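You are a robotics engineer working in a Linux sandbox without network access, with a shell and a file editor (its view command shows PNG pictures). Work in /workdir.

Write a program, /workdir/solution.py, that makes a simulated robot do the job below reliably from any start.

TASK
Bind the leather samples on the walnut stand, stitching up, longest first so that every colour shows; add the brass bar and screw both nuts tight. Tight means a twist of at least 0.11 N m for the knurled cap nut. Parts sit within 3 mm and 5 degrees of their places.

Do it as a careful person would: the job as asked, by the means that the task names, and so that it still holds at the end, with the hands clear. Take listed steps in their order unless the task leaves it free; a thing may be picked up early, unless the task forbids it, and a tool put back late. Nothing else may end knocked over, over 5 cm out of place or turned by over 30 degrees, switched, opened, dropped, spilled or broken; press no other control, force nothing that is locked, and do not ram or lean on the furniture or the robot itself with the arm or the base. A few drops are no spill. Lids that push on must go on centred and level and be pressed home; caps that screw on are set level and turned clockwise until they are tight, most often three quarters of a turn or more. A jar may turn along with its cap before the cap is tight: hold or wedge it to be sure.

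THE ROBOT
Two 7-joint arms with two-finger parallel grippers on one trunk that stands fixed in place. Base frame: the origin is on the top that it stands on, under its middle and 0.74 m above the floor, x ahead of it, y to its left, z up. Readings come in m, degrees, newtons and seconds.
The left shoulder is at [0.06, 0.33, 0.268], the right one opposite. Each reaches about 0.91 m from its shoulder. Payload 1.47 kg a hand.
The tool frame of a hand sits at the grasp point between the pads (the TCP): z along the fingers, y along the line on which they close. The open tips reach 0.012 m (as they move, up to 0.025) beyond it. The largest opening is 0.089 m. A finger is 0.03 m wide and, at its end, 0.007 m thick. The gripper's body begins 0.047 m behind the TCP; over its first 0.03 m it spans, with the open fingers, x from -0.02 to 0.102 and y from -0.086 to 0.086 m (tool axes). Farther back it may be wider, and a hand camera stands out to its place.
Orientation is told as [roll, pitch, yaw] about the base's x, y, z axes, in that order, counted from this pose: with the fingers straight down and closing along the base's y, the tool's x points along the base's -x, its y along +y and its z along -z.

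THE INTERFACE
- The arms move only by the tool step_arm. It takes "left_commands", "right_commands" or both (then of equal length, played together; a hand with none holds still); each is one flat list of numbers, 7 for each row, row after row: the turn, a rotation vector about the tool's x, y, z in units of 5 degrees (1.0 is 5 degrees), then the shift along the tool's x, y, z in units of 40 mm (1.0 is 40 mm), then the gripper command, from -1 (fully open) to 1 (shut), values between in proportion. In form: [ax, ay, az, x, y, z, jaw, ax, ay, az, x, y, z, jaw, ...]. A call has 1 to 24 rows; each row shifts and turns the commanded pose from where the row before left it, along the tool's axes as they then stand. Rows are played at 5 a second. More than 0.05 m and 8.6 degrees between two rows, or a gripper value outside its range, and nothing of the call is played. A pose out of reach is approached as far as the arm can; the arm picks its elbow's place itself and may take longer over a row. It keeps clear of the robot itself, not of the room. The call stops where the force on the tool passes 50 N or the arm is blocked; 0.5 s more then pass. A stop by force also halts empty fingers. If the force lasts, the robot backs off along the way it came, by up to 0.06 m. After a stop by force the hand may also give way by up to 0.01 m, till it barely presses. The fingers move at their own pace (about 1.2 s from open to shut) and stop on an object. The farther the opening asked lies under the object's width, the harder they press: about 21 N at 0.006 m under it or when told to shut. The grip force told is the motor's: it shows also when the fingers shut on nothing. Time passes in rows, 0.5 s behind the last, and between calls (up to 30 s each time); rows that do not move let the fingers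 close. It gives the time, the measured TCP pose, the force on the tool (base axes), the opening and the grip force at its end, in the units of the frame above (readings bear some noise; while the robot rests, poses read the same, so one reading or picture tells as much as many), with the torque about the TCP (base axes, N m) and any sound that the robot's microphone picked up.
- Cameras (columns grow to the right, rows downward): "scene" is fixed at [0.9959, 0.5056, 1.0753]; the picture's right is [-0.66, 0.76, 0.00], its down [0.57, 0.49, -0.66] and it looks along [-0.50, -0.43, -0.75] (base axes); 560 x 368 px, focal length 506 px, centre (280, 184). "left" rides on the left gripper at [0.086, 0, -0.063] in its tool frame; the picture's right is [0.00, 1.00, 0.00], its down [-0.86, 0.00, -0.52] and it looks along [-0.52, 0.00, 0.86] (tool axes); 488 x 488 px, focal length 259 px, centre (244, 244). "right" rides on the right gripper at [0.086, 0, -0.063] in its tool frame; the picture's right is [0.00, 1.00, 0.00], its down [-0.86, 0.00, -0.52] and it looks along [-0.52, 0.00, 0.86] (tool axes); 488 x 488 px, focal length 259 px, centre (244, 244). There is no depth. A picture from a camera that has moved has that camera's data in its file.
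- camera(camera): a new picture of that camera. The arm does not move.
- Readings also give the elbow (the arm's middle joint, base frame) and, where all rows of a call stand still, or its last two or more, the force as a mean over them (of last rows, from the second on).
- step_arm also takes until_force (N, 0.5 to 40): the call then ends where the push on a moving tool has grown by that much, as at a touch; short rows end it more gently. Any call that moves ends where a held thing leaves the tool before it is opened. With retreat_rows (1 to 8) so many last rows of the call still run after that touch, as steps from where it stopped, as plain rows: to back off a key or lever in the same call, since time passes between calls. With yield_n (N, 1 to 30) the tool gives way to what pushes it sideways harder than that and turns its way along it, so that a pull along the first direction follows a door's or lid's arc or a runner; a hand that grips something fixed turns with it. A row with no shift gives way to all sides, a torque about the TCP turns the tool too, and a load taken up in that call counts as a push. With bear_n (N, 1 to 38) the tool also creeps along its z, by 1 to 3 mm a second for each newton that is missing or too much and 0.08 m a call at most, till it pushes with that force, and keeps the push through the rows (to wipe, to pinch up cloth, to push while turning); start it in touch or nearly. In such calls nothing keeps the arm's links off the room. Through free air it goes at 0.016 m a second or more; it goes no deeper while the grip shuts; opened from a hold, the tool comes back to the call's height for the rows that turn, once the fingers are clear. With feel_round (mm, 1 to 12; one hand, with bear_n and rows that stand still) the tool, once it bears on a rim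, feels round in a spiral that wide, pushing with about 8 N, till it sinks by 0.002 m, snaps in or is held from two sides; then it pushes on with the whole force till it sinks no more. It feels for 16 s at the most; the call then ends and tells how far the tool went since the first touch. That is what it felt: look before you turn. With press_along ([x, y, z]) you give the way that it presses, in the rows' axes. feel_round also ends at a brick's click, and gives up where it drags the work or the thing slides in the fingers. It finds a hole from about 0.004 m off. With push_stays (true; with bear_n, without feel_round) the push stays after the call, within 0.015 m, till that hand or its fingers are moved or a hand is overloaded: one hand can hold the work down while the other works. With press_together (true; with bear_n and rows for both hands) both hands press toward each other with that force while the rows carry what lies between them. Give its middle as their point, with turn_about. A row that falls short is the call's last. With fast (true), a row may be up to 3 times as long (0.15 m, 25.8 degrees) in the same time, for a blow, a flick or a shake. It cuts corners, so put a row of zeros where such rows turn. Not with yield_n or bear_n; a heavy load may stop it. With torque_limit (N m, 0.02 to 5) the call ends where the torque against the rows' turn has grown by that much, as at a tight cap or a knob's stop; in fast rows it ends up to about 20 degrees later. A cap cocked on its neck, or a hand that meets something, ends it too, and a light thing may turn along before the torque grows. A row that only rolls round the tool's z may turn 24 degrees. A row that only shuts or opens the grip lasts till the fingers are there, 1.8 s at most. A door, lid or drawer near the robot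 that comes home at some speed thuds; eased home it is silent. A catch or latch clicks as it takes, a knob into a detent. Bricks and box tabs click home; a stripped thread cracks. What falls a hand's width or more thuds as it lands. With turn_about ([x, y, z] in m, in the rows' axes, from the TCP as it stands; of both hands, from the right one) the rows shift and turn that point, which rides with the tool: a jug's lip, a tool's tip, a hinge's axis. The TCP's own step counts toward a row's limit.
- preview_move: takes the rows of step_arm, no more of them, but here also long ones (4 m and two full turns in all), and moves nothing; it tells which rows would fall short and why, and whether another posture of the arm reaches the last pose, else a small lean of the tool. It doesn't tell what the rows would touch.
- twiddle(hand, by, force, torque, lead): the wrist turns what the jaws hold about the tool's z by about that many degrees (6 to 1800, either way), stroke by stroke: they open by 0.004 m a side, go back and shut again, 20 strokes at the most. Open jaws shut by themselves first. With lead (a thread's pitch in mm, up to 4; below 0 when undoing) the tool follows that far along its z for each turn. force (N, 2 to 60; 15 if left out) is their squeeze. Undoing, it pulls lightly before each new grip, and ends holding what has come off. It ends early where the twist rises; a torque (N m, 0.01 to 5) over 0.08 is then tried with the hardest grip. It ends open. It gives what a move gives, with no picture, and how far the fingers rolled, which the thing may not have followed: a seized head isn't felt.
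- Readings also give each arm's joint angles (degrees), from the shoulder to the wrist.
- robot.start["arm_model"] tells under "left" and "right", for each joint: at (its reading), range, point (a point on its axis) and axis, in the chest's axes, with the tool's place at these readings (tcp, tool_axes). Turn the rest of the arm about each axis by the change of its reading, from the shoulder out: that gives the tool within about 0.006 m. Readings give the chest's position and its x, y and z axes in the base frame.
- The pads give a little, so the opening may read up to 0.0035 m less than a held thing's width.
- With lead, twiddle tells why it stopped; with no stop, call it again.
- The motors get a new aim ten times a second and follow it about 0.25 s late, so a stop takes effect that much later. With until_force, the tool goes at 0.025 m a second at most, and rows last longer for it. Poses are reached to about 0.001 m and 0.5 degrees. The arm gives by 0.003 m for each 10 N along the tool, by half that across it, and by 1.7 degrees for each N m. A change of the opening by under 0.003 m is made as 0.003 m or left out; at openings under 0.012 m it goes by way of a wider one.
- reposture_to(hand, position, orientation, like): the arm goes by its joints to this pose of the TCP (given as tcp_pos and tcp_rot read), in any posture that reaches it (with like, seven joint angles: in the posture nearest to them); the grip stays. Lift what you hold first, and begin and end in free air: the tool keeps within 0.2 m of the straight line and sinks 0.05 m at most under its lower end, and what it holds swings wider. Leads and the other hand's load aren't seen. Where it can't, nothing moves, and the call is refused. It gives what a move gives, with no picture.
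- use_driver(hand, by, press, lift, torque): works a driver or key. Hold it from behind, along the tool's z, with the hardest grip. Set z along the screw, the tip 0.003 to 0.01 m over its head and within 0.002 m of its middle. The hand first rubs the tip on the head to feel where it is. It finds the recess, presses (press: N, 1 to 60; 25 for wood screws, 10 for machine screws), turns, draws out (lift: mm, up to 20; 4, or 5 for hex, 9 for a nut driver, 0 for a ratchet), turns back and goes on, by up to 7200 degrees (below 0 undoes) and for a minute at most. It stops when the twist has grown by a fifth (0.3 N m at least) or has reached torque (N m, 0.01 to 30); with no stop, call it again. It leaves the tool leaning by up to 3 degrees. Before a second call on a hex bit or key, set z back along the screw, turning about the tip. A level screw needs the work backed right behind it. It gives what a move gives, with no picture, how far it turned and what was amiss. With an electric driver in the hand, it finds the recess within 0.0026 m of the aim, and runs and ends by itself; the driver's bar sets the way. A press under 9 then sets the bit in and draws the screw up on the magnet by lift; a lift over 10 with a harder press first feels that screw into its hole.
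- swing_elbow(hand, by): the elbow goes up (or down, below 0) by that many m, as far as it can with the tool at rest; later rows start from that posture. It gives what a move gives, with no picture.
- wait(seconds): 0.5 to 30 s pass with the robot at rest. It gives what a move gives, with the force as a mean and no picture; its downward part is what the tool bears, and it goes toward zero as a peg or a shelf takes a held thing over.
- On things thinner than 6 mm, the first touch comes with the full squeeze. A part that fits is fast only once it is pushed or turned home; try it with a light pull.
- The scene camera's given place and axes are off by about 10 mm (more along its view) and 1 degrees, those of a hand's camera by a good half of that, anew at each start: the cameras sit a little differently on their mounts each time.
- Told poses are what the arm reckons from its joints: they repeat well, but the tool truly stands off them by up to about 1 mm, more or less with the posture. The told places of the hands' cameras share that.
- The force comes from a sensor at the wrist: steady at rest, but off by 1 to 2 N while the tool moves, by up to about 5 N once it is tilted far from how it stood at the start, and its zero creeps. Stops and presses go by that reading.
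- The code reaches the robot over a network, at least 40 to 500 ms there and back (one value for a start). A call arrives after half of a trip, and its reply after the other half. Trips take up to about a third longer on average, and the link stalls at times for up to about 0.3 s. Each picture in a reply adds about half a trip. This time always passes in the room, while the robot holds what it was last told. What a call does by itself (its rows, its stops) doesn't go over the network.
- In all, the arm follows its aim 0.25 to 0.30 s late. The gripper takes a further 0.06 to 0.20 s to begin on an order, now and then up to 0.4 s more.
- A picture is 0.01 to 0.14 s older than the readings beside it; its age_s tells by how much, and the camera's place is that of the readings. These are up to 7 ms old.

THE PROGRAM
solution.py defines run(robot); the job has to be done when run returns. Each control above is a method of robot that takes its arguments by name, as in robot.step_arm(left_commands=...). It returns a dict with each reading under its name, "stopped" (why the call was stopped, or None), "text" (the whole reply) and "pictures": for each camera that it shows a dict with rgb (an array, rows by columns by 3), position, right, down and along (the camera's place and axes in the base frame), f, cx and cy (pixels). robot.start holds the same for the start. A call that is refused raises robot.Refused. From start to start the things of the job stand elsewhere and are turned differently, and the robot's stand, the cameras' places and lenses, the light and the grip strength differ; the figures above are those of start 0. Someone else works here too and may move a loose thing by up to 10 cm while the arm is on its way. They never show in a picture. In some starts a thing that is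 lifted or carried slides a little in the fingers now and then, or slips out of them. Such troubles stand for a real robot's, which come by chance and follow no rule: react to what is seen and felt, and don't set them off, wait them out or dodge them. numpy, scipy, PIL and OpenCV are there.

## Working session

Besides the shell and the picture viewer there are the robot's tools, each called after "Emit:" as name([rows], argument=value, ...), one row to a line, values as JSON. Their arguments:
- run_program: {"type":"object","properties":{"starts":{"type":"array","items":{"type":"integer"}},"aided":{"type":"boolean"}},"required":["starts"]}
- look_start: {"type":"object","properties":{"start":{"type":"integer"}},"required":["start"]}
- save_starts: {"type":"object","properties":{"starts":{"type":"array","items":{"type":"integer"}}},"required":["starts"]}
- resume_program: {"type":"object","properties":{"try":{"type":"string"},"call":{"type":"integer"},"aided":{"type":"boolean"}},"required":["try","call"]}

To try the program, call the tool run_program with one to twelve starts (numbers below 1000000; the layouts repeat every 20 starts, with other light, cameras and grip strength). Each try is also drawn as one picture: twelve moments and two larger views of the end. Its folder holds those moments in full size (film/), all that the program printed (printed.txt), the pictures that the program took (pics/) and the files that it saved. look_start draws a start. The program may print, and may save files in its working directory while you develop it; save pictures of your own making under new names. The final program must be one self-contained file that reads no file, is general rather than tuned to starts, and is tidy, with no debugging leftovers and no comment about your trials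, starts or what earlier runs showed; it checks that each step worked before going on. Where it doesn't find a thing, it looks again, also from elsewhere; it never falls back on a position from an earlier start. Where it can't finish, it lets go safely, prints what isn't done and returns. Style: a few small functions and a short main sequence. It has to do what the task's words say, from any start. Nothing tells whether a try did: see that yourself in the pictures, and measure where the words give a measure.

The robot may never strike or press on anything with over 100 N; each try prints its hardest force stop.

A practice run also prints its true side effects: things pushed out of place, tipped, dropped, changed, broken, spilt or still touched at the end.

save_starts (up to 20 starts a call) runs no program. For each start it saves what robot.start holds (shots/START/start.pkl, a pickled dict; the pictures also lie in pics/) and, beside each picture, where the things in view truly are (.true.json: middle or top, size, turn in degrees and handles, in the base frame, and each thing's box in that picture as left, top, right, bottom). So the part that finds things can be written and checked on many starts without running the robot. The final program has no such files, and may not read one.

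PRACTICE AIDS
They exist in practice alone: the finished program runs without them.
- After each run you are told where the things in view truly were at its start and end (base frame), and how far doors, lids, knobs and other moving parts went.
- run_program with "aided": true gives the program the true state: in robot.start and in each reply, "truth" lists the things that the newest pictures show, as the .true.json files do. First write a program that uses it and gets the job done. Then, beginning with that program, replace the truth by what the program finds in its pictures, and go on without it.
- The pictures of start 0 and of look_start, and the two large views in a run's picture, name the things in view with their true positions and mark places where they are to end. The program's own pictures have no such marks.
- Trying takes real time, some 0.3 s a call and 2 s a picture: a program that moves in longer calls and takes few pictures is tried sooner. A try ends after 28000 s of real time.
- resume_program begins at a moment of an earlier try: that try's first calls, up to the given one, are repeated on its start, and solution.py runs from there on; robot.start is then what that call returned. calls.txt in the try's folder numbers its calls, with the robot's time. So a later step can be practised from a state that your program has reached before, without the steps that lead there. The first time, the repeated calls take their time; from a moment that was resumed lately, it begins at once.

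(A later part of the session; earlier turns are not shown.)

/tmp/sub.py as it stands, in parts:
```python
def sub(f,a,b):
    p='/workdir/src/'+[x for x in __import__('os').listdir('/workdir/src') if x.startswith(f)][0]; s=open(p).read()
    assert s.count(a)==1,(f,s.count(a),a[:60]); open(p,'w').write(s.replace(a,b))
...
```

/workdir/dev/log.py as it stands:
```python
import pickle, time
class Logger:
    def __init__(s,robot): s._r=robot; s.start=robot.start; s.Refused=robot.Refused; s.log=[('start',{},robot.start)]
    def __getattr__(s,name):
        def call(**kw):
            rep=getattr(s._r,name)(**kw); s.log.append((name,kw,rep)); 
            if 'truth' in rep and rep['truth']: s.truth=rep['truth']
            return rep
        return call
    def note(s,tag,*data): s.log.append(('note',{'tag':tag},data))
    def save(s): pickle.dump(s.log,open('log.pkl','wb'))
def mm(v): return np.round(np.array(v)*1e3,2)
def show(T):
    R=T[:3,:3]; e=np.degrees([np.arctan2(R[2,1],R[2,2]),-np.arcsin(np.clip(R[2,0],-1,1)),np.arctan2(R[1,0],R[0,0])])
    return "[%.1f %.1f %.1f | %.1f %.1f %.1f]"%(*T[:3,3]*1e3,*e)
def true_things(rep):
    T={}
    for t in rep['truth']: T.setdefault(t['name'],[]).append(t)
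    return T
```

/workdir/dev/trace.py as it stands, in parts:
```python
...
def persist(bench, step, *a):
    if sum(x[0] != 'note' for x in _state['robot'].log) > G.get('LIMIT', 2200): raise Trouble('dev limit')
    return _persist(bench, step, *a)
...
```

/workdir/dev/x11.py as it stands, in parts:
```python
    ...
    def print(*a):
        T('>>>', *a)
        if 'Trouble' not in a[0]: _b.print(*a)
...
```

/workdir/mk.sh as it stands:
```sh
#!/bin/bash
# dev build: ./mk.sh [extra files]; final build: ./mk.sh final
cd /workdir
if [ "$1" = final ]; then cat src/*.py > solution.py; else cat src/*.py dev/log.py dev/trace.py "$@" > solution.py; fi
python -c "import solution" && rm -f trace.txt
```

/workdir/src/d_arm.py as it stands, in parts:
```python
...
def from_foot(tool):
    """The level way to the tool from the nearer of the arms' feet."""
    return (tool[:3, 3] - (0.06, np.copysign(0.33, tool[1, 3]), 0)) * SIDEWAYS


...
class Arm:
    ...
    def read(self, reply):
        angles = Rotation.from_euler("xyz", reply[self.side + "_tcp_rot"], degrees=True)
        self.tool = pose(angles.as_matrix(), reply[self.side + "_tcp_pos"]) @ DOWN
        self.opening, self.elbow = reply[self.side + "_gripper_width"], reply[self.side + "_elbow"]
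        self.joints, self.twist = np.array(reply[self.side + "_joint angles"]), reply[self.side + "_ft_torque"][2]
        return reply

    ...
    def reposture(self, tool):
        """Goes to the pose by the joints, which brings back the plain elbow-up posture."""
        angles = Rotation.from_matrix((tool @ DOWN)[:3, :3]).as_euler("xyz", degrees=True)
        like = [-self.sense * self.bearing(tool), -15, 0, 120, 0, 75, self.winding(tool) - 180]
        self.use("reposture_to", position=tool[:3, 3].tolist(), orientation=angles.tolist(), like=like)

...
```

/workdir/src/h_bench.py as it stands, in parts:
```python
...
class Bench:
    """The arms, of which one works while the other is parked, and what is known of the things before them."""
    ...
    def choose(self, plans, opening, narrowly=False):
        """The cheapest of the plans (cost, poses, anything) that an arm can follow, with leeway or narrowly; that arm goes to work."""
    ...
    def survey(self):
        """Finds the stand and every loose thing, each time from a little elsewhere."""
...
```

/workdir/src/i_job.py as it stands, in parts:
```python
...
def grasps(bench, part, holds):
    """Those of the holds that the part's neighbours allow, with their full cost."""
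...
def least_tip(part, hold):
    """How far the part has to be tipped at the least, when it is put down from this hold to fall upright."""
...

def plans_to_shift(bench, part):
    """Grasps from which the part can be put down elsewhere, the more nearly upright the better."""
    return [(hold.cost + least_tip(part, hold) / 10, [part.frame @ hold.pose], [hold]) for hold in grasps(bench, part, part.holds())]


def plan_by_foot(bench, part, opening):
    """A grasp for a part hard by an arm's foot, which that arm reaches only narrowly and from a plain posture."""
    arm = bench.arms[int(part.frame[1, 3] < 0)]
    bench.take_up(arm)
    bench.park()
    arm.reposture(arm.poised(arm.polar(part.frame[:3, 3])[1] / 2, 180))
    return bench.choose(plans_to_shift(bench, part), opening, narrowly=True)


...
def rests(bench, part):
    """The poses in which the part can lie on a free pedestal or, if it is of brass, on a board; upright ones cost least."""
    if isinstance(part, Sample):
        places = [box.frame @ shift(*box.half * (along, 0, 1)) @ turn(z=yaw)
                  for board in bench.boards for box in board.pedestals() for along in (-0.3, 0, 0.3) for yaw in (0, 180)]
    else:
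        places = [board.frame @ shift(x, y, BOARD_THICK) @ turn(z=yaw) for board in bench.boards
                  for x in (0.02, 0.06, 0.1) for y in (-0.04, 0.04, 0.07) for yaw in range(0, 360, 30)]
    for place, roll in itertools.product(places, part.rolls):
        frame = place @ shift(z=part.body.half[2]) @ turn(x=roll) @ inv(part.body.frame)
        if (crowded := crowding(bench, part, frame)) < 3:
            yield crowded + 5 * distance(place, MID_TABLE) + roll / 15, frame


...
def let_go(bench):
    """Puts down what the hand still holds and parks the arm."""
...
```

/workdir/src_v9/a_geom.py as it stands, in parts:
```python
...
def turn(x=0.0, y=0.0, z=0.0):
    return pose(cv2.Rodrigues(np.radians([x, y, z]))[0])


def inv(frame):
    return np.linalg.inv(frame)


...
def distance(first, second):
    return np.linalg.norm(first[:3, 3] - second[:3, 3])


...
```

```bash
cd /workdir; cat src/h_bench.py; cat dev/dstate.py; ls shots | head -50
```

```text
# ---------------------------------------------------------------- the bench

TABLE = Box(HERE, (-0.07, 0.52), (-0.29, 0.475), (-0.02, 0))
MID_TABLE, SAFE_FROM_EDGE = shift(0.33), (0.475, 0.375)
BOARD = Box(HERE, (-BOARD_LENGTH / 2, BOARD_LENGTH / 2), (-BOARD_WIDTH / 2, BOARD_WIDTH / 2), (0, BOARD_THICK))
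STAND = Box(HERE, (STAND_BACK, STAND_FRONT), (-STAND_HALF, STAND_HALF), (0, STAND_TOP))
NAME_PLATE = Box(HERE, (STAND_FRONT, STAND_FRONT + 0.001), (-0.03, 0.03), (0.004, 0.014))
POSTS = [Box(shift(y=y), (-0.003, 0.003), (-0.003, 0.003), (0, POST_TOP)) for y in (-HOLE_Y, HOLE_Y)]
ROBOT = [Box(HERE, (-0.1, 0.08), (-0.028, 0.028), (0, 0.115)), Box(HERE, (-0.025, 0.02), (-0.02, 0.02), (0, 1)),
         Box(HERE, (-0.05, 0.05), (-0.05, 0.05), (0, 0.05))] + [
         Box(shift(0.06, y), (-0.05, 0.05), (-0.05, 0.05), (0, 0.33)) for y in (-0.33, 0.33)]
OUT_OF_BOUNDS = ROBOT + [Box(HERE, (-1, 1), (-1, 1), (-1, 0)), Box(HERE, (-1, -0.09), (-1, 1), (0, 0.15)),
                         Box(HERE, (-1, WALL), (-1, 1), (0, 1))]
MARGINS = [Box(HERE, (-1, 1), (-1, -0.31), (0, 0.13)), Box(HERE, (-1, 1), (0.45, 1), (0, 0.06)),
           Box(HERE, (-1, -0.045), (-1, 1), (0, 0.15))]
SURVEY = [shift(x, y, 0.19) @ turn(z=10) @ turn(y=pitch) @ DOWN for x, y, pitch in
          ((0.36, 0.04, 25), (0.33, 0.14, 50), (0.36, 0.2, 25), (0.43, 0.34, 25),
           (0.48, 0.2, 25), (0.47, -0.08, 25), (0.34, -0.14, 25), (0.28, -0.13, 28))]


class Board:
    """A board, with a pedestal under the middle of each sample that lay on it."""

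    def __init__(self, views, samples):
        yaw = np.median([(heading(sample.frame) + 90) % 180 - 90 for sample in samples])
        middles = [shift(*sample.box().frame[:2, 3]) @ turn(z=heading(sample.frame)) for sample in samples]
        self.frame = shift(*np.mean(middles, 0)[:2, 3]) @ turn(z=yaw)
        self.follow(views)
        self.fixed = [Box(inv(self.frame) @ middle, (0.008 - sample.length / 2, sample.length / 2 - 0.008),
                          (-0.012, 0.012), (0, SAMPLE_REST - SAMPLE_THICK)) for middle, sample in zip(middles, samples)]

    def follow(self, views):
        frame, support = track(views, board_outline, self.frame, 0.06)
        if support < 0.3:
            raise Trouble("a board is not to be seen")
        self.frame = shift(z=-frame[2, 3]) @ frame

    def pedestals(self):
        return [box.moved(self.frame) for box in self.fixed]


class Bench:
    """The arms, of which one works while the other is parked, and what is known of the things before them."""

    def __init__(self, robot):
        self.arms = [Arm(robot, "left"), Arm(robot, "right")]
        self.arm, self.chance, self.doubt = self.arms[0], np.random.default_rng(0), 0.0
        self.samples = [Sample(number) for number in range(len(SAMPLE_LENGTHS))]
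        self.bar, self.nuts = Bar(), [Nut(-1), Nut(1)]
        self.parts = [*self.samples, self.bar, *self.nuts]
        self.stand, self.boards, self.spots, self.bound = None, [], [], []

    def stack(self):
        return [part.body.moved(self.stand @ part.place) for part in self.bound]

    def outline(self, eye):
        """The stand's edges that the stack leaves in sight, and the bar's once it is on."""
        edges, offset = stand_outline(eye), np.r_[Bar.place[:3, 3], 0, 0, 0]
        for part in self.bound:
            edges = edges[~part.body.moved(part.place).hides(eye, edges[:, :3], 0.0008)]
        return np.vstack([edges, bar_outline(eye - offset[:3]) + offset]) if self.bar in self.bound else edges

    def ground(self):
        """What things can lie on; until the boards are found, a pedestal may be anywhere."""
        boards = [box for board in self.boards for box in [BOARD.moved(board.frame)] + board.pedestals()]
        stand = [STAND.moved(self.stand)] if self.stand is not None else []
        return [TABLE] + (boards or [TABLE.moved(shift(z=SAMPLE_REST - SAMPLE_THICK))]) + stand + self.stack()

    def posts(self):
        return [post.moved(self.stand) for post in POSTS if self.stand is not None]

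    def things(self, but=None):
        """Everything on the table, with a little room round it."""
        loose = [part.box() for part in self.parts if part.frame is not None and part is not but]
        return [box.moved(HERE, 0.0015 * SIDEWAYS) for box in self.ground() + self.posts() + loose + self.spots]

    def route(self, arm, start, goal, opening):
        """The path from start to goal, raised as far as it takes to pass over everything."""
        path, things, heights = arm.sweep(start, goal), self.things(), []
        for tool in path:
            boxes = hand_boxes(tool, opening) + ([arm.load.body.moved(tool @ arm.held)] if arm.load else [])
            heights.append(tool[2, 3] + max(0, headroom(boxes, things, 0.02), headroom(boxes, OUT_OF_BOUNDS + MARGINS)))
        heights = np.max([heights, heights[:1] + heights[:-1], heights[1:] + heights[-1:]], 0)
        heights = np.minimum(np.maximum.accumulate(heights), np.maximum.accumulate(heights[::-1])[::-1])
        return [shift(z=min(height - tool[2, 3], 0.7)) @ tool for tool, height in zip(path, heights)]

    def travel(self, goal, opening=None):
        """Takes the working arm up, across and down to the goal; an empty hand gets the opening once it is up."""
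        arm = self.arm
        path = self.route(arm, arm.aim, goal, opening or arm.opening)
        if max(tool[2, 3] for tool in path) > 0.5:
            raise Trouble(f"there is no way for the {arm.side} arm")
        self.follow(path[:1], 0.02)
        if opening:
            arm.open_to(opening)
        self.follow(path, 0.045)
        if distance(arm.aim, goal) > 0.001:
            self.follow([goal], 0.02)

    def follow(self, path, step):
        arm = self.arm
        arm.glide(path, step)
        arm.check_load()
        if arm.stopped or distance(arm.tool, path[-1]) > 0.012:
            raise Trouble(f"the {arm.side} arm did not get through")

    def park(self):
        if lowest(hand_boxes(self.arm.aim, self.arm.opening)) < POST_TOP + 0.1:
            self.travel(self.arm.home, FULLY_OPEN)
        self.arm.reposture(self.arm.home)

    def take_up(self, arm):
        if arm is not self.arm:
            self.park()
            self.arm = arm

    def choose(self, plans, opening, narrowly=False):
        """The cheapest of the plans (cost, poses, anything) that an arm can follow, with leeway or narrowly; that arm goes to work."""
        def effort(plan, arm):
            rolling = abs(arm.winding(plan[1][0]) - arm.winding(arm.aim)) / 720
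            return plan[0] + rolling + 0.6 * (arm is not self.arm) + self.doubt * self.chance.random()

        arms, slack = [self.arm] if self.arm.load else self.arms, 7 * narrowly
        for plan, arm in sorted(itertools.product(plans, arms), key=lambda pair: effort(*pair)):
            legs = list(zip([arm.aim, *plan[1]], plan[1]))
            if arm.comfortable([tool for leg in legs for tool in arm.sweep(*leg)], slack):
                routes = [self.route(arm, start, goal, opening) + [goal] for start, goal in legs]
                if arm.comfortable(sum(routes, []), slack):
                    self.take_up(arm)
                    if arm.can_follow([tool for route in routes for tool in route + ([] if narrowly else leeway(route[-1]))]):
                        return plan
        return None

    def is_free(self, tool, opening, margin):
        return headroom(hand_boxes(tool, opening), self.things() + OUT_OF_BOUNDS + MARGINS, margin) <= 0

    def look_from(self, tool):
        self.travel(tool, FULLY_OPEN)
        return self.arm.look()

    def look_round(self, point, size, count=2):
        """Close pictures of a place, from different sides."""
        plans, views, blockers = [], [], ROBOT + self.stack()
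        for reach, pitch, yaw, aside in itertools.product((0.1, 0.15, 0.24), (0, 20, 40), range(0, 360, 30), (0, -0.5, 0.5)):
            tool = turn(z=yaw) @ turn(y=pitch) @ DOWN
            back = -(tool @ CAMERA)[:3, :3] @ unit(np.array([aside, -0.05, 1]))
            tool = shift(*point + (reach + size / 2) * back - (tool @ CAMERA)[:3, 3]) @ tool
            if self.is_free(tool, FULLY_OPEN, 0.01):
                hidden = [any(box.hides(point + 0.15 * back, point + (0, 0, 0.005), margin) for box in blockers) for margin in (0, 0.008)]
                slant = abs(np.degrees(np.arccos(back[2])) - 30)
                plans.append((12 * reach + abs(aside) / 2 + slant / 15 + 3 * sum(hidden), [tool], back))
        for _ in range(count):
            plan = self.choose(plans, FULLY_OPEN)
            if plan:
                views.append(self.look_from(plan[1][0]).behind(self.stack()))
                plans = [other for other in plans if other[2] @ plan[2] < 0.82]
        return views

    def refit_stand(self, view):
        carried = [self.arm.load.body.moved(view.tool @ self.arm.held)] if self.arm.load else []
        stand, support = track([view], self.outline, self.stand, 0.03, carried)
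        if support < 0.3:
            raise Trouble("the stand is not where it was")
        self.stand = stand

    def calibrate(self, arm):
        """Measures how the arm's camera sits, and with it the stand."""
        self.take_up(arm)
        views = [self.look_from(self.stand @ shift(x, 0, 0.14) @ turn(z=yaw * arm.sense) @ DOWN)
                 for x, yaw in ((0.07, 0), (0.03, 0), (0, 40))]
        fit_mount(arm, views, (0.6, 0.6, 0.6), 0.018)
        stand, support = level_mount(arm, views, self.stand, [])
        if support < 0.4:
            raise Trouble("the stand does not show clearly")
        self.stand = stand

    def survey(self):
        """Finds the stand and every loose thing, each time from a little elsewhere."""
        left, aside = self.arms[0], shift(*self.doubt * self.chance.uniform(-0.02, 0.02, 2))
        self.take_up(left)
        views = [self.look_from(aside @ tool) for tool in SURVEY]
        if not self.boards:
            fit_mount(left, views, (0.6, 0.6, 0.6), 0.018)
        self.find_stand(views)
        if not self.boards:
            for arm in self.arms:
                self.calibrate(arm)
        self.find_parts(views)

    def find_stand(self, views):
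        stand, support = track(views, self.outline, self.stand, 0.11) if self.boards else find_stand(views)
        if support < 0.3:
            raise Trouble("the stand is not to be seen")
        self.stand = stand

    def sunk(self, part, frame):
        """How deep the part would lie in the ground or in a loose sample at this frame; below zero, how high above."""
        loose = [sample.box(-0.014 * SIDEWAYS) for sample in self.samples if sample.frame is not None and sample is not part]
        return headroom([part.body.moved(frame, -0.002 * SIDEWAYS)], [box.moved(HERE, -0.002 * SIDEWAYS) for box in self.ground() + loose])

    def find_samples(self, views, wanted):
        """Looks for these samples where they were, then everywhere; the clearest sighting counts first."""
        views, found = [view.behind(self.stack()) for view in views], []
        for sample in wanted:
            sample.confirm(views)
        for sample in wanted:
            if sample.frame is None:
                found += [(*sighting, sample) for sighting in fit_sample(views, sample.length, functools.partial(self.sunk, sample))]
        for frame, score, sample in sorted(found, key=lambda sighting: -sighting[1]):
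            if sample.frame is None and score > 0.28 and -0.021 < self.sunk(sample, frame) < (0.006 if score > 0.48 and tilt(frame) > 2 else 0.0035):
                sample.frame, sample.near = frame, frame[:3, 3]

    def find_parts(self, views):
        for board in self.boards:
            board.follow(views)
        self.find_samples(views, self.samples[len(self.bound):])
        if not self.boards:
            self.find_boards(views)
        for part in [self.bar, *self.nuts]:
            part.frame = None
        known = [sample.box((0, 0, 0.005)) for sample in self.samples if sample.frame is not None] + self.stack()
        spots = brass_spots(views, self.ground(), known + self.posts() + [NAME_PLATE.moved(self.stand)])
        self.spots = sorted(spots, key=lambda spot: -spot.frame[0, 3])

    def find_boards(self, views):
        if any(sample.frame is None for sample in self.samples):
            raise Trouble("not all samples are to be seen")
        self.boards = [Board(views, [sample for sample in self.samples if side * (sample.frame - self.stand)[1, 3] > 0]) for side in (1, -1)]


"""states at each drag (or any trace word) from the traces"""
exec(open('/workdir/dev/sload.py').read())
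def P(txt):
    n=[float(x) for x in re.search(r'\[(-?[\d.]+) (-?[\d.]+) (-?[\d.]+) \| (-?[\d.]+) (-?[\d.]+) (-?[\d.]+)\]',txt).groups()]
    return pose(Rotation.from_euler('xyz',n[3:],degrees=True).as_matrix(),np.array(n[:3])/1e3)
START={k:v for k,v in pickle.load(open('/tmp/fd/'+sorted(__import__('os').listdir('/tmp/fd'))[0],'rb'))['start'].items()}
sh=lambda T:re.sub(r'\.\d','',show(T))
def states(run,word='drag \\.'):
    first={}; cur={}; spots=[]; names=[]; boards0=None; insurvey=False; tracks=[]
    lines=open(f'/workdir/runs/{run}/trace.txt').readlines()
    for i,l in enumerate(lines):
        m=re.search(r'#(\d+)',l)
        if not m: continue
        call=int(m.group(1))
        if '] survey .' in l: insurvey=True; tracks=[]; spots=[]
        if 'level_mount ->' in l: stand=P(l)
        if 'track ->' in l:
            if insurvey: tracks.append(P(l))
            else: stand=P(l)
        if m:=re.search(r'\]     sample (\d+)( @)?',l):
            cur[int(m.group(1))]=P(l) if m.group(2) else None
            if m.group(2): first.setdefault(int(m.group(1)),P(l))
        if m:=re.search(r'locate -> None sample (\d+) @',l): cur[int(m.group(1))]=P(l)
        if m:=re.search(r'spot box .*\]\[ *([\d.]+) +([\d.]+) +([\d.]+)',l): h=np.array([float(x) for x in m.groups()])/1e3; spots.append(Box(P(l),*[(-x,x) for x in h]))
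        if 'survey ->' in l:
            insurvey=False; boards=[shift(z=-t[2,3])@t for t in tracks[-2:]]; boards0=boards0 or boards
            if len(tracks)==3: stand=tracks[0]
        if (m:=re.search(r'\] (bind|fasten) \. ([^@\n]*)',l)) and m.group(2).strip() not in names: names.append(m.group(2).strip())
        if re.search(r'\] +'+word,l) and names:
            b=Bench(FakeRobot(START)); b.stand=stand; b.bound=b.parts[:len(names)-1]; make_boards(b,boards0,first); b.spots=list(spots); home(b)
            for B,f in zip(b.boards,boards): B.frame=f
            for k,s in enumerate(b.samples):
                if s not in b.bound: s.frame=cur.get(k+1)
            part=b.parts[len(b.bound)]
            if '@[' in l: part.frame=P(l)
            yield call,b,part,lines[i:]
def offline(b):
    for a in b.arms: a.can_follow=lambda path:True
    def take_up(arm): b.arm=arm
    b.take_up=take_up
0
1
10
11
12
13
14
15
16
17
18
19
2
3
4
5
6
7
8
9
```

```bash
cd /workdir; ls shots/7 shots/7/pics runs/051_start7 runs/051_start7/film | head -60; grep -n "slides\|drag\|choose ->\|locate ->\|Trouble" runs/051_start7/trace.txt | cut -c1-220 | head -50
```

```text
runs/051_start7:
calls.txt
film
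film.png
log.pkl
pics
printed.txt
solution.py
trace.txt

runs/051_start7/film:
00_0s.png
01_17s.png
02_40s.png
03_58s.png
04_74s.png
05_93s.png
06_146s.png
07_178s.png
08_235s.png
09_277s.png
10_349s.png
11_407s.png

shots/7:
pics
start.pkl

shots/7/pics:
000_left.json
000_left.png
000_left.true.json
000_right.json
000_right.png
000_right.true.json
000_scene.json
000_scene.png
000_scene.true.json
51:[ 150.4 #85 cpu   57]   locate -> None the second nut @[183.7 366.3 4.5 | 0.0 30.0 90.0]
64:[ 174.7 #99 cpu   67] drag . the second nut @[183.7 366.3 4.5 | 0.0 30.0 90.0]
114:[ 309.1 #160 cpu  100]   locate -> None the second nut @[269.9 295.5 8.5 | 0.0 -0.0 0.0]
131:[ 348.6 #188 cpu  109]   locate -> None the second nut @[315.4 316.6 8.5 | 0.0 -0.0 0.0]
```

View /workdir/runs/051_start7/film.png

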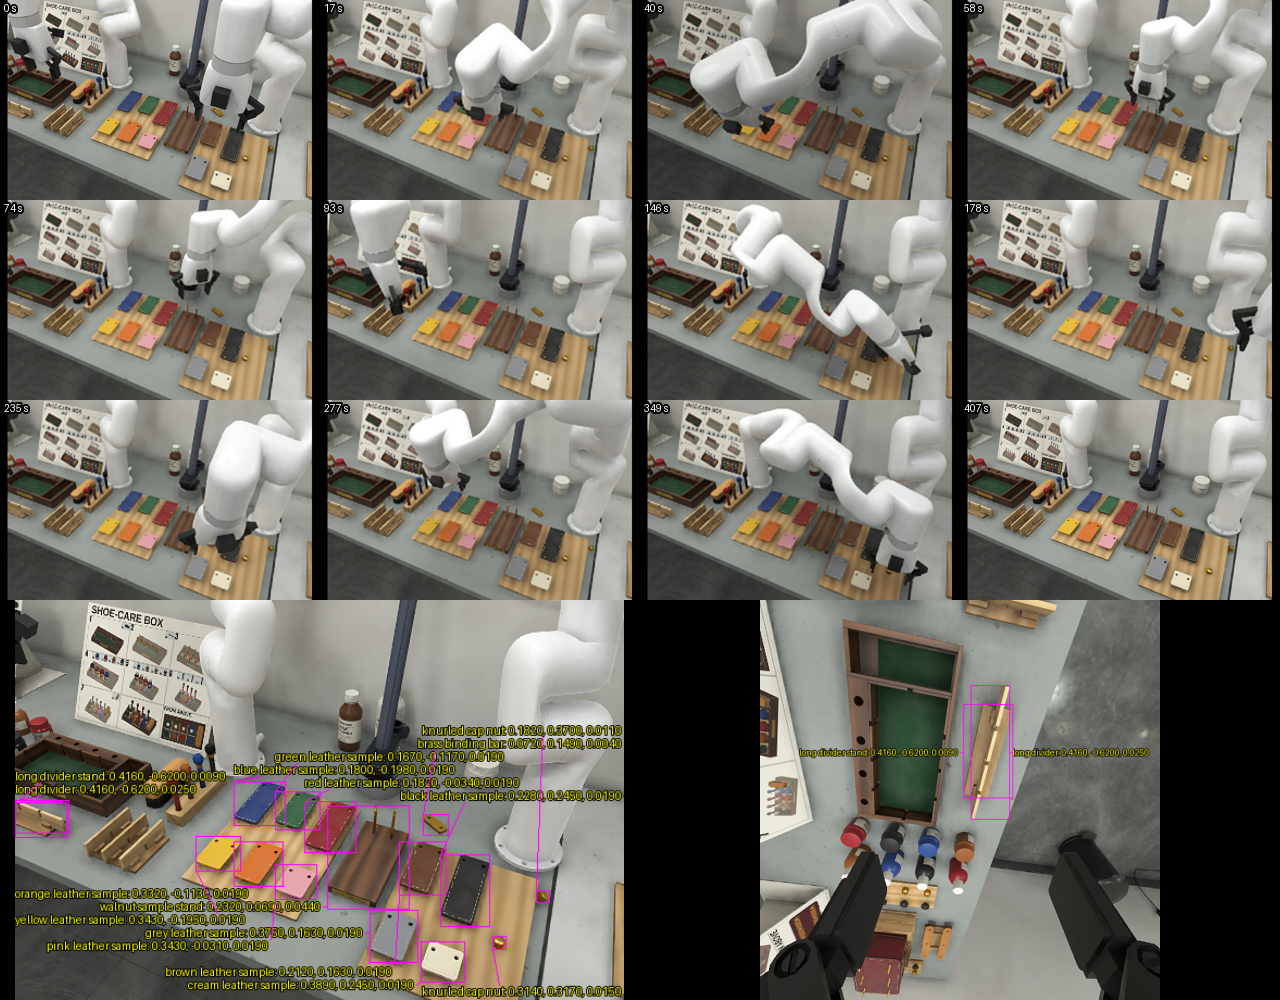

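```bash
cd /workdir; sed -n 40,114p runs/051_start7/trace.txt | cut -c1-200; cat dev/sload.py; python - <<'E'
import json
for t in json.load(open('/workdir/shots/7/pics/000_scene.true.json')):
    print(str(t)[:230])
E
```

```text
[ 107.8 #74 cpu   55]     spot box [268.3 296.7 14.0 | 0.0 -0.0 10.6][9.92 8.45 9.  ]
[ 107.8 #74 cpu   55]     spot box [179.8 370.1 6.0 | 0.0 -0.0 125.6][10.91  9.1   9.  ]
[ 107.8 #74 cpu   55]     spot box [73.0 150.4 6.0 | 0.0 -0.0 58.5][25.86 11.47  9.  ]
[ 107.8 #74 cpu   55]   survey -> None
[ 107.8 #74 cpu   55] look_round . [0.18  0.37  0.006] 0.017
[ 107.8 #75 cpu   56]   choose 83 -> right 2.13 [268.1 358.8 40.9 | 180.0 -40.0 120.0]
[ 144.6 #80 cpu   56]     picture 15 right [266.9 359.1 40.5 | -180.0 -40.1 120.0]
[ 144.6 #81 cpu   57]   choose 24 -> right 2.20 [218.5 299.3 57.2 | 180.0 -20.0 180.0]
[ 150.4 #85 cpu   57]     picture 16 right [218.6 299.2 58.4 | -179.7 -20.4 179.8]
[ 150.4 #85 cpu   57]   look_round -> [2]
[ 150.4 #85 cpu   57]   fit_nut -> ([183.7 366.3 4.5 | 0.0 30.0 90.0], 0.450)
[ 150.4 #85 cpu   57]   locate -> None the second nut @[183.7 366.3 4.5 | 0.0 30.0 90.0]
[ 150.4 #85 cpu   57]   choose 0 -> right NONE
[ 150.4 #85 cpu   61] park .
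[ 168.7 #91 cpu   61]     preview row 20: the arm would meet the robot's body; short by 0.004 m and 0.0 degrees; no clear posture reaches the la [176.3 378.4 62.7 | 180.0 -60.0 -90.0]
[ 168.7 #92 cpu   61]     preview row 19: the arm would meet the robot's body; short by 0.008 m and 0.0 degrees; no clear posture reaches the la [176.2 373.8 65.1 | 180.0 -45.0 -90.0]
[ 168.7 #93 cpu   61]     preview row 20: the arm would meet the robot's body; short by 0.004 m and 0.0 degrees; no clear posture reaches the la [176.4 379.8 58.8 | 180.0 -45.0 -90.0]
[ 168.7 #94 cpu   62]     preview row 20: the arm would meet the robot's body; short by 0.048 m and 0.0 degrees; no clear posture reaches the la [176.4 382.7 54.9 | 180.0 -60.0 -90.0]
[ 168.7 #94 cpu   62]   choose 29 -> left NONE
[ 168.7 #94 cpu   62] park .
[ 174.7 #97 cpu   65]     preview row 19: the arm would meet the robot's body; short by 0.005 m and 0.0 degrees; no clear posture reaches the la [183.7 379.9 28.0 | 180.0 30.0 90.0]
[ 174.7 #98 cpu   66]     preview row 21: the arm would meet the robot's body; short by 0.007 m and 0.0 degrees; no clear posture reaches the la [183.7 376.6 30.1 | 180.0 -45.0 -90.0]
[ 174.7 #99 cpu   66]     preview row 22: the arm would meet the robot's body; short by 0.003 m and 0.0 degrees; another posture of the arm reac [183.7 383.0 23.8 | 180.0 -45.0 -90.0]
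[ 174.7 #99 cpu   67]   choose 29 -> left NONE
[ 174.7 #99 cpu   67] drag . the second nut @[183.7 366.3 4.5 | 0.0 30.0 90.0]
[ 174.7 #100 cpu   94]   choose 100 -> left 6.55 [205.1 364.1 40.1 | 180.0 -40.0 -120.0] [196.4 369.1 40.1 | 180.0 -40.0 -120.0]
[ 219.7 #105 cpu   94] park .
[ 228.7 #109 cpu   95] survey .
[ 240.1 #115 cpu   95]     picture 17 left [360.3 39.6 190.4 | 179.9 -25.0 -170.0]
[ 244.2 #119 cpu   95]     picture 18 left [329.8 139.8 189.7 | -179.7 -50.2 -170.1]
[ 248.4 #123 cpu   95]     picture 19 left [359.9 199.8 189.6 | -179.8 -25.1 -170.1]
[ 253.6 #127 cpu   95]     picture 20 left [429.9 339.6 189.8 | -179.8 -25.2 -170.1]
[ 258.3 #131 cpu   95]     picture 21 left [479.4 199.6 190.1 | 179.9 -24.7 -170.0]
[ 263.9 #135 cpu   95]     picture 22 left [470.1 -79.5 189.2 | 179.8 -24.9 -170.1]
[ 268.4 #139 cpu   95]     picture 23 left [339.6 -140.0 189.7 | 179.8 -24.9 -170.0]
[ 272.2 #143 cpu   95]     picture 24 left [280.1 -130.1 190.1 | -179.9 -28.2 -170.2]
[ 272.2 #143 cpu   95]   refit -> ([167.6 69.8 0.5 | 0.0 0.0 0.2], 0.666)
[ 272.2 #143 cpu   95]   track -> ([167.6 69.8 0.5 | 0.0 0.0 0.2], 0.666)
[ 272.2 #143 cpu   96]   refit -> ([295.4 246.4 -0.4 | -0.0 -0.0 -0.0], 0.671)
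[ 272.2 #143 cpu   96]   track -> ([295.4 246.4 -0.4 | -0.0 -0.0 -0.0], 0.671)
[ 272.2 #143 cpu   96]   refit -> ([256.8 -113.1 -0.7 | 0.0 -0.0 1.2], 0.662)
[ 272.2 #143 cpu   96]   track -> ([256.8 -113.1 -0.7 | 0.0 -0.0 1.2], 0.662)
[ 272.2 #143 cpu   96]   refit -> ([165.8 246.1 21.2 | -0.0 -0.0 -0.0], 0.777)
[ 272.2 #143 cpu   96]   refit -> ([124.8 -34.1 20.6 | -0.0 -0.0 1.3], 0.766)
[ 272.2 #143 cpu   96]   refit -> ([128.5 -198.7 19.7 | -0.0 -0.0 1.5], 0.838)
[ 272.2 #143 cpu   97]   refit -> ([165.6 164.4 21.1 | 0.0 -0.0 -0.1], 0.762)
[ 272.2 #143 cpu   97]   refit -> ([126.4 -116.4 19.7 | -0.0 -0.0 1.3], 0.812)
[ 272.2 #143 cpu   97]   refit -> ([297.0 -112.8 20.5 | 0.0 -0.0 1.4], 0.782)
[ 272.2 #143 cpu   97]   refit -> ([345.9 164.0 20.7 | 0.0 -0.0 -0.1], 0.718)
[ 272.2 #143 cpu   97]   refit -> ([319.0 -194.4 20.5 | -0.0 -0.0 1.4], 0.723)
[ 272.2 #143 cpu   97]   refit -> ([325.2 -29.7 20.7 | 0.0 -0.0 1.2], 0.754)
[ 272.2 #143 cpu   98]   refit -> ([375.8 246.2 22.1 | -0.0 -0.0 0.1], 0.661)
[ 272.2 #143 cpu   98]     sample 1 @[165.8 246.1 21.2 | -0.0 -0.0 -0.0]
[ 272.2 #143 cpu   98]     sample 2 @[124.8 -34.1 20.6 | -0.0 -0.0 1.3]
[ 272.2 #143 cpu   98]     sample 3 @[128.5 -198.7 19.7 | -0.0 -0.0 1.5]
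[ 272.2 #143 cpu   98]     sample 4 @[165.6 164.4 21.1 | 0.0 -0.0 -0.1]
[ 272.2 #143 cpu   98]     sample 5 @[126.4 -116.4 19.7 | -0.0 -0.0 1.3]
[ 272.2 #143 cpu   98]     sample 6 @[297.0 -112.8 20.5 | 0.0 -0.0 1.4]
[ 272.2 #143 cpu   98]     sample 7 @[345.9 164.0 20.7 | 0.0 -0.0 -0.1]
[ 272.2 #143 cpu   98]     sample 8 @[319.0 -194.4 20.5 | -0.0 -0.0 1.4]
[ 272.2 #143 cpu   98]     sample 9 @[325.2 -29.7 20.7 | 0.0 -0.0 1.2]
[ 272.2 #143 cpu   98]     sample 10 @[375.8 246.2 22.1 | -0.0 -0.0 0.1]
[ 272.2 #143 cpu   98]     spot box [268.5 296.9 14.0 | 0.0 -0.0 10.5][9.92 7.96 9.  ]
[ 272.2 #143 cpu   98]     spot box [179.1 370.0 6.0 | 0.0 -0.0 129.8][11.33  8.88  9.  ]
[ 272.2 #143 cpu   98]     spot box [73.2 150.4 6.0 | 0.0 -0.0 57.9][25.85 11.57  9.  ]
[ 272.2 #143 cpu   98]   survey -> None
[ 272.2 #143 cpu   98] look_round . [0.269 0.297 0.014] 0.017
[ 272.2 #143 cpu   99] park .
[ 288.6 #148 cpu   99]   choose 175 -> right 1.32 [298.5 314.2 46.1 | 180.0 0.0 -150.0]
[ 302.1 #154 cpu   99]     picture 25 right [297.6 314.6 46.3 | -179.8 -0.1 -150.3]
[ 302.1 #155 cpu  100]   choose 105 -> right 1.32 [285.8 266.9 46.1 | 180.0 0.0 120.0]
[ 309.1 #160 cpu  100]     picture 26 right [285.7 267.0 45.5 | -179.9 -0.1 120.2]
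[ 309.1 #160 cpu  100]   look_round -> [2]
[ 309.1 #160 cpu  100]   fit_nut -> ([269.9 295.5 8.3 | 0.0 -0.0 0.0], 0.381)
[ 309.1 #160 cpu  100]   locate -> None the second nut @[269.9 295.5 8.5 | 0.0 -0.0 0.0]
import sys,re,time; sys.path.insert(0,'/workdir')
from dev.load import *
exec(source('/workdir/dev/log.py'))
COL=['black','red','blue','brown','green','orange','grey','yellow','pink','cream']
def make_boards(b,frames,samples):
    b.boards=[]
    for f,side in zip(frames,(1,-1)):
        B=Board.__new__(Board); B.frame=f; B.fixed=[]
        for k,s in enumerate(b.samples):
            m=samples[k+1]@s.body.frame; m=shift(*m[:2,3])@turn(z=heading(m))
            if side*(m[1,3]-(frames[0][1,3]+frames[1][1,3])/2)>0: B.fixed.append(Box(inv(f)@m,(0.008-s.length/2,s.length/2-0.008),(-0.012,0.012),(0,SAMPLE_REST-SAMPLE_THICK)))
        b.boards.append(B)
def sload(path):
    D=pickle.load(open(path,'rb')); b=Bench(FakeRobot(D['start'])); b.stand=D['stand']; b.bound=b.parts[:D['bound']]
    make_boards(b,D['boards'],D['samples'])
    for k,s in enumerate(b.samples):
        if s not in b.bound: s.frame=D['samples'][k+1]
    views=[]; truth={}
    for p in D['pics']:
        a=b.arms[p['side']=='right']; a.tool=shift(*p['pos']); a.opening=p['opening']; a.mount=p['mount']; v=View(p['pic'],a); v.rgb=p['pic']['rgb']; views.append(v)
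        for t in p['truth']: truth[t['name']+('' if 'board' not in t['name'] else ' L' if t['centre'][1]>0.05 else ' R')]=t
    return b,views,truth,D
def true_boards(b,truth):
    for B,n in zip(b.boards,'LR'):
        t=truth.get('sample board '+n)
        if t: B.frame=shift(*t['centre'][:2])@turn(z=(t['yaw'])%180-90)
def home(b):
    for a in b.arms:
        a.joints=np.array([-a.sense*a.bearing(a.home),-15,0,120,0,75,a.winding(a.home)-180]); *_,(e,j,p)=a.postures([a.home]*5); a.joints=j; a.tool=a.aim=a.home
time_s
things
```

```bash
cd /workdir; cp -r src src_v10; cat /tmp/sub.py; python - <<'E'
exec(open('/tmp/sub.py').read())
sub('i_','''def plans_to_shift(bench, part):
    """Grasps from which the part can be put down elsewhere, the more nearly upright the better."""
    return [(hold.cost + least_tip(part, hold) / 10, [part.frame @ hold.pose], [hold]) for hold in grasps(bench, part, part.holds())]
''','''def plans_to_shift(bench, part, skew=0):
    """Grasps, turned by the skew, from which the part can be put down elsewhere, the more nearly upright the better."""
    twist = part.body.frame @ turn(*skew * part.frame[2, :3]) @ inv(part.body.frame)
    holds = grasps(bench, part, (hold._replace(pose=twist @ hold.pose) for hold in part.holds()))
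    return [(hold.cost + least_tip(part, hold) / 10 + abs(skew) / 8, [part.frame @ hold.pose], [hold]) for hold in holds]
''')
sub('i_','''    return bench.choose(plans_to_shift(bench, part), opening, narrowly=True)''',
'''    return bench.choose([plan for skew in (0, -10, 10, -20, 20) for plan in plans_to_shift(bench, part, skew)], opening, narrowly=True)''')
sub('i_','''    """The poses in which the part can lie on a free pedestal or, if it is of brass, on a board; upright ones cost least."""''',
'''    """The poses in which the part can lie on a free pedestal or, if it is of brass, elsewhere on a board; upright ones cost least."""''')
sub('i_','''                  for x in (0.02, 0.06, 0.1) for y in (-0.04, 0.04, 0.07) for yaw in range(0, 360, 30)]
''','''                  for x in (0.02, 0.06, 0.1) for y in (-0.04, 0.04, 0.07) for yaw in range(0, 360, 30)]
        places = [place for place in places if distance(place, part.lay) > 0.02]
''')
E
cat > dev/x15.py <<'E'


def experiment(robot):
    b = Bench(robot)
    for arm in b.arms[::-1]: arm.reposture(arm.home)
    b.survey()
    near = min(b.spots, key=lambda s: np.linalg.norm(from_foot(s.frame)))
    part = b.bar if near.half[0] > 0.02 else b.nuts[1]
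    inner = globals()['inspect_spots']
    def only_near(bench, part):
        keep = min(bench.spots, key=lambda s: distance(s.frame, near.frame)) if part.lay is None else bench.spots[0]
        others = [s for s in bench.spots if s is not keep]
        bench.spots = [keep]
        inner(bench, part)
        bench.spots += others
    globals()['inspect_spots'] = only_near
    put = globals()['put_down']
    class Done(Exception): pass
    def put_and_stop(bench):
        put(bench); raise Done
    globals()['put_down'] = put_and_stop
    try: persist(b, fetch, part); let_go(b)
    except Done: print('put down'); let_go(b)
LIMIT = 400
E
cat dev/trace.py | tail -30
```

```text
def sub(f,a,b):
    p='/workdir/src/'+[x for x in __import__('os').listdir('/workdir/src') if x.startswith(f)][0]; s=open(p).read()
    assert s.count(a)==1,(f,s.count(a),a[:60]); open(p,'w').write(s.replace(a,b))
def cut(f,a,z,b):
    p='/workdir/src/'+[x for x in __import__('os').listdir('/workdir/src') if x.startswith(f)][0]; s=open(p).read()
    assert s.count(a)==1,(f,s.count(a),a[:60]); i=s.index(a); j=s.index(z,i) if z else len(s); open(p,'w').write(s[:i]+b+s[j:])
Arm.use = _u
_fp = Bench.find_parts
def _f(s, views):
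    _fp(s, views)
    for p in s.samples: 
        if p not in s.bound: T('   ', _desc(p))
    for b in s.spots: T('    spot', _desc(b))
Bench.find_parts = _f
_look = Arm.look
def _l(s):
    v = _look(s); T('    picture', sum(x[0] == 'camera' for x in _state['robot'].log), s.side, show(v.tool)); _state['robot'].note('mount', s.mount); return v
Arm.look = _l
_init = Bench.__init__
def _i(s, robot): _init(s, robot); _state['bench'] = s
Bench.__init__ = _i
_run = run
_persist = persist
def persist(bench, step, *a):
    if sum(x[0] != 'note' for x in _state['robot'].log) > G.get('LIMIT', 2200): raise Trouble('dev limit')
    return _persist(bench, step, *a)
_survey = Bench.survey
def _s(s):
    if sum(x[0] != 'note' for x in _state['robot'].log) > G.get('LIMIT', 2200): raise Trouble('dev limit')
    _survey(s)
Bench.survey = _s
def run(robot):
    _state['robot'] = r = Logger(robot)
    try: (G.get('experiment') or _run)(r)
    except Exception: T(_tb.format_exc()); _b.print(_tb.format_exc()[-600:])
    finally: T('end'); r.save()
```

```bash
cd /workdir; ./mk.sh dev/x15.py && echo built
```

```text
built
```

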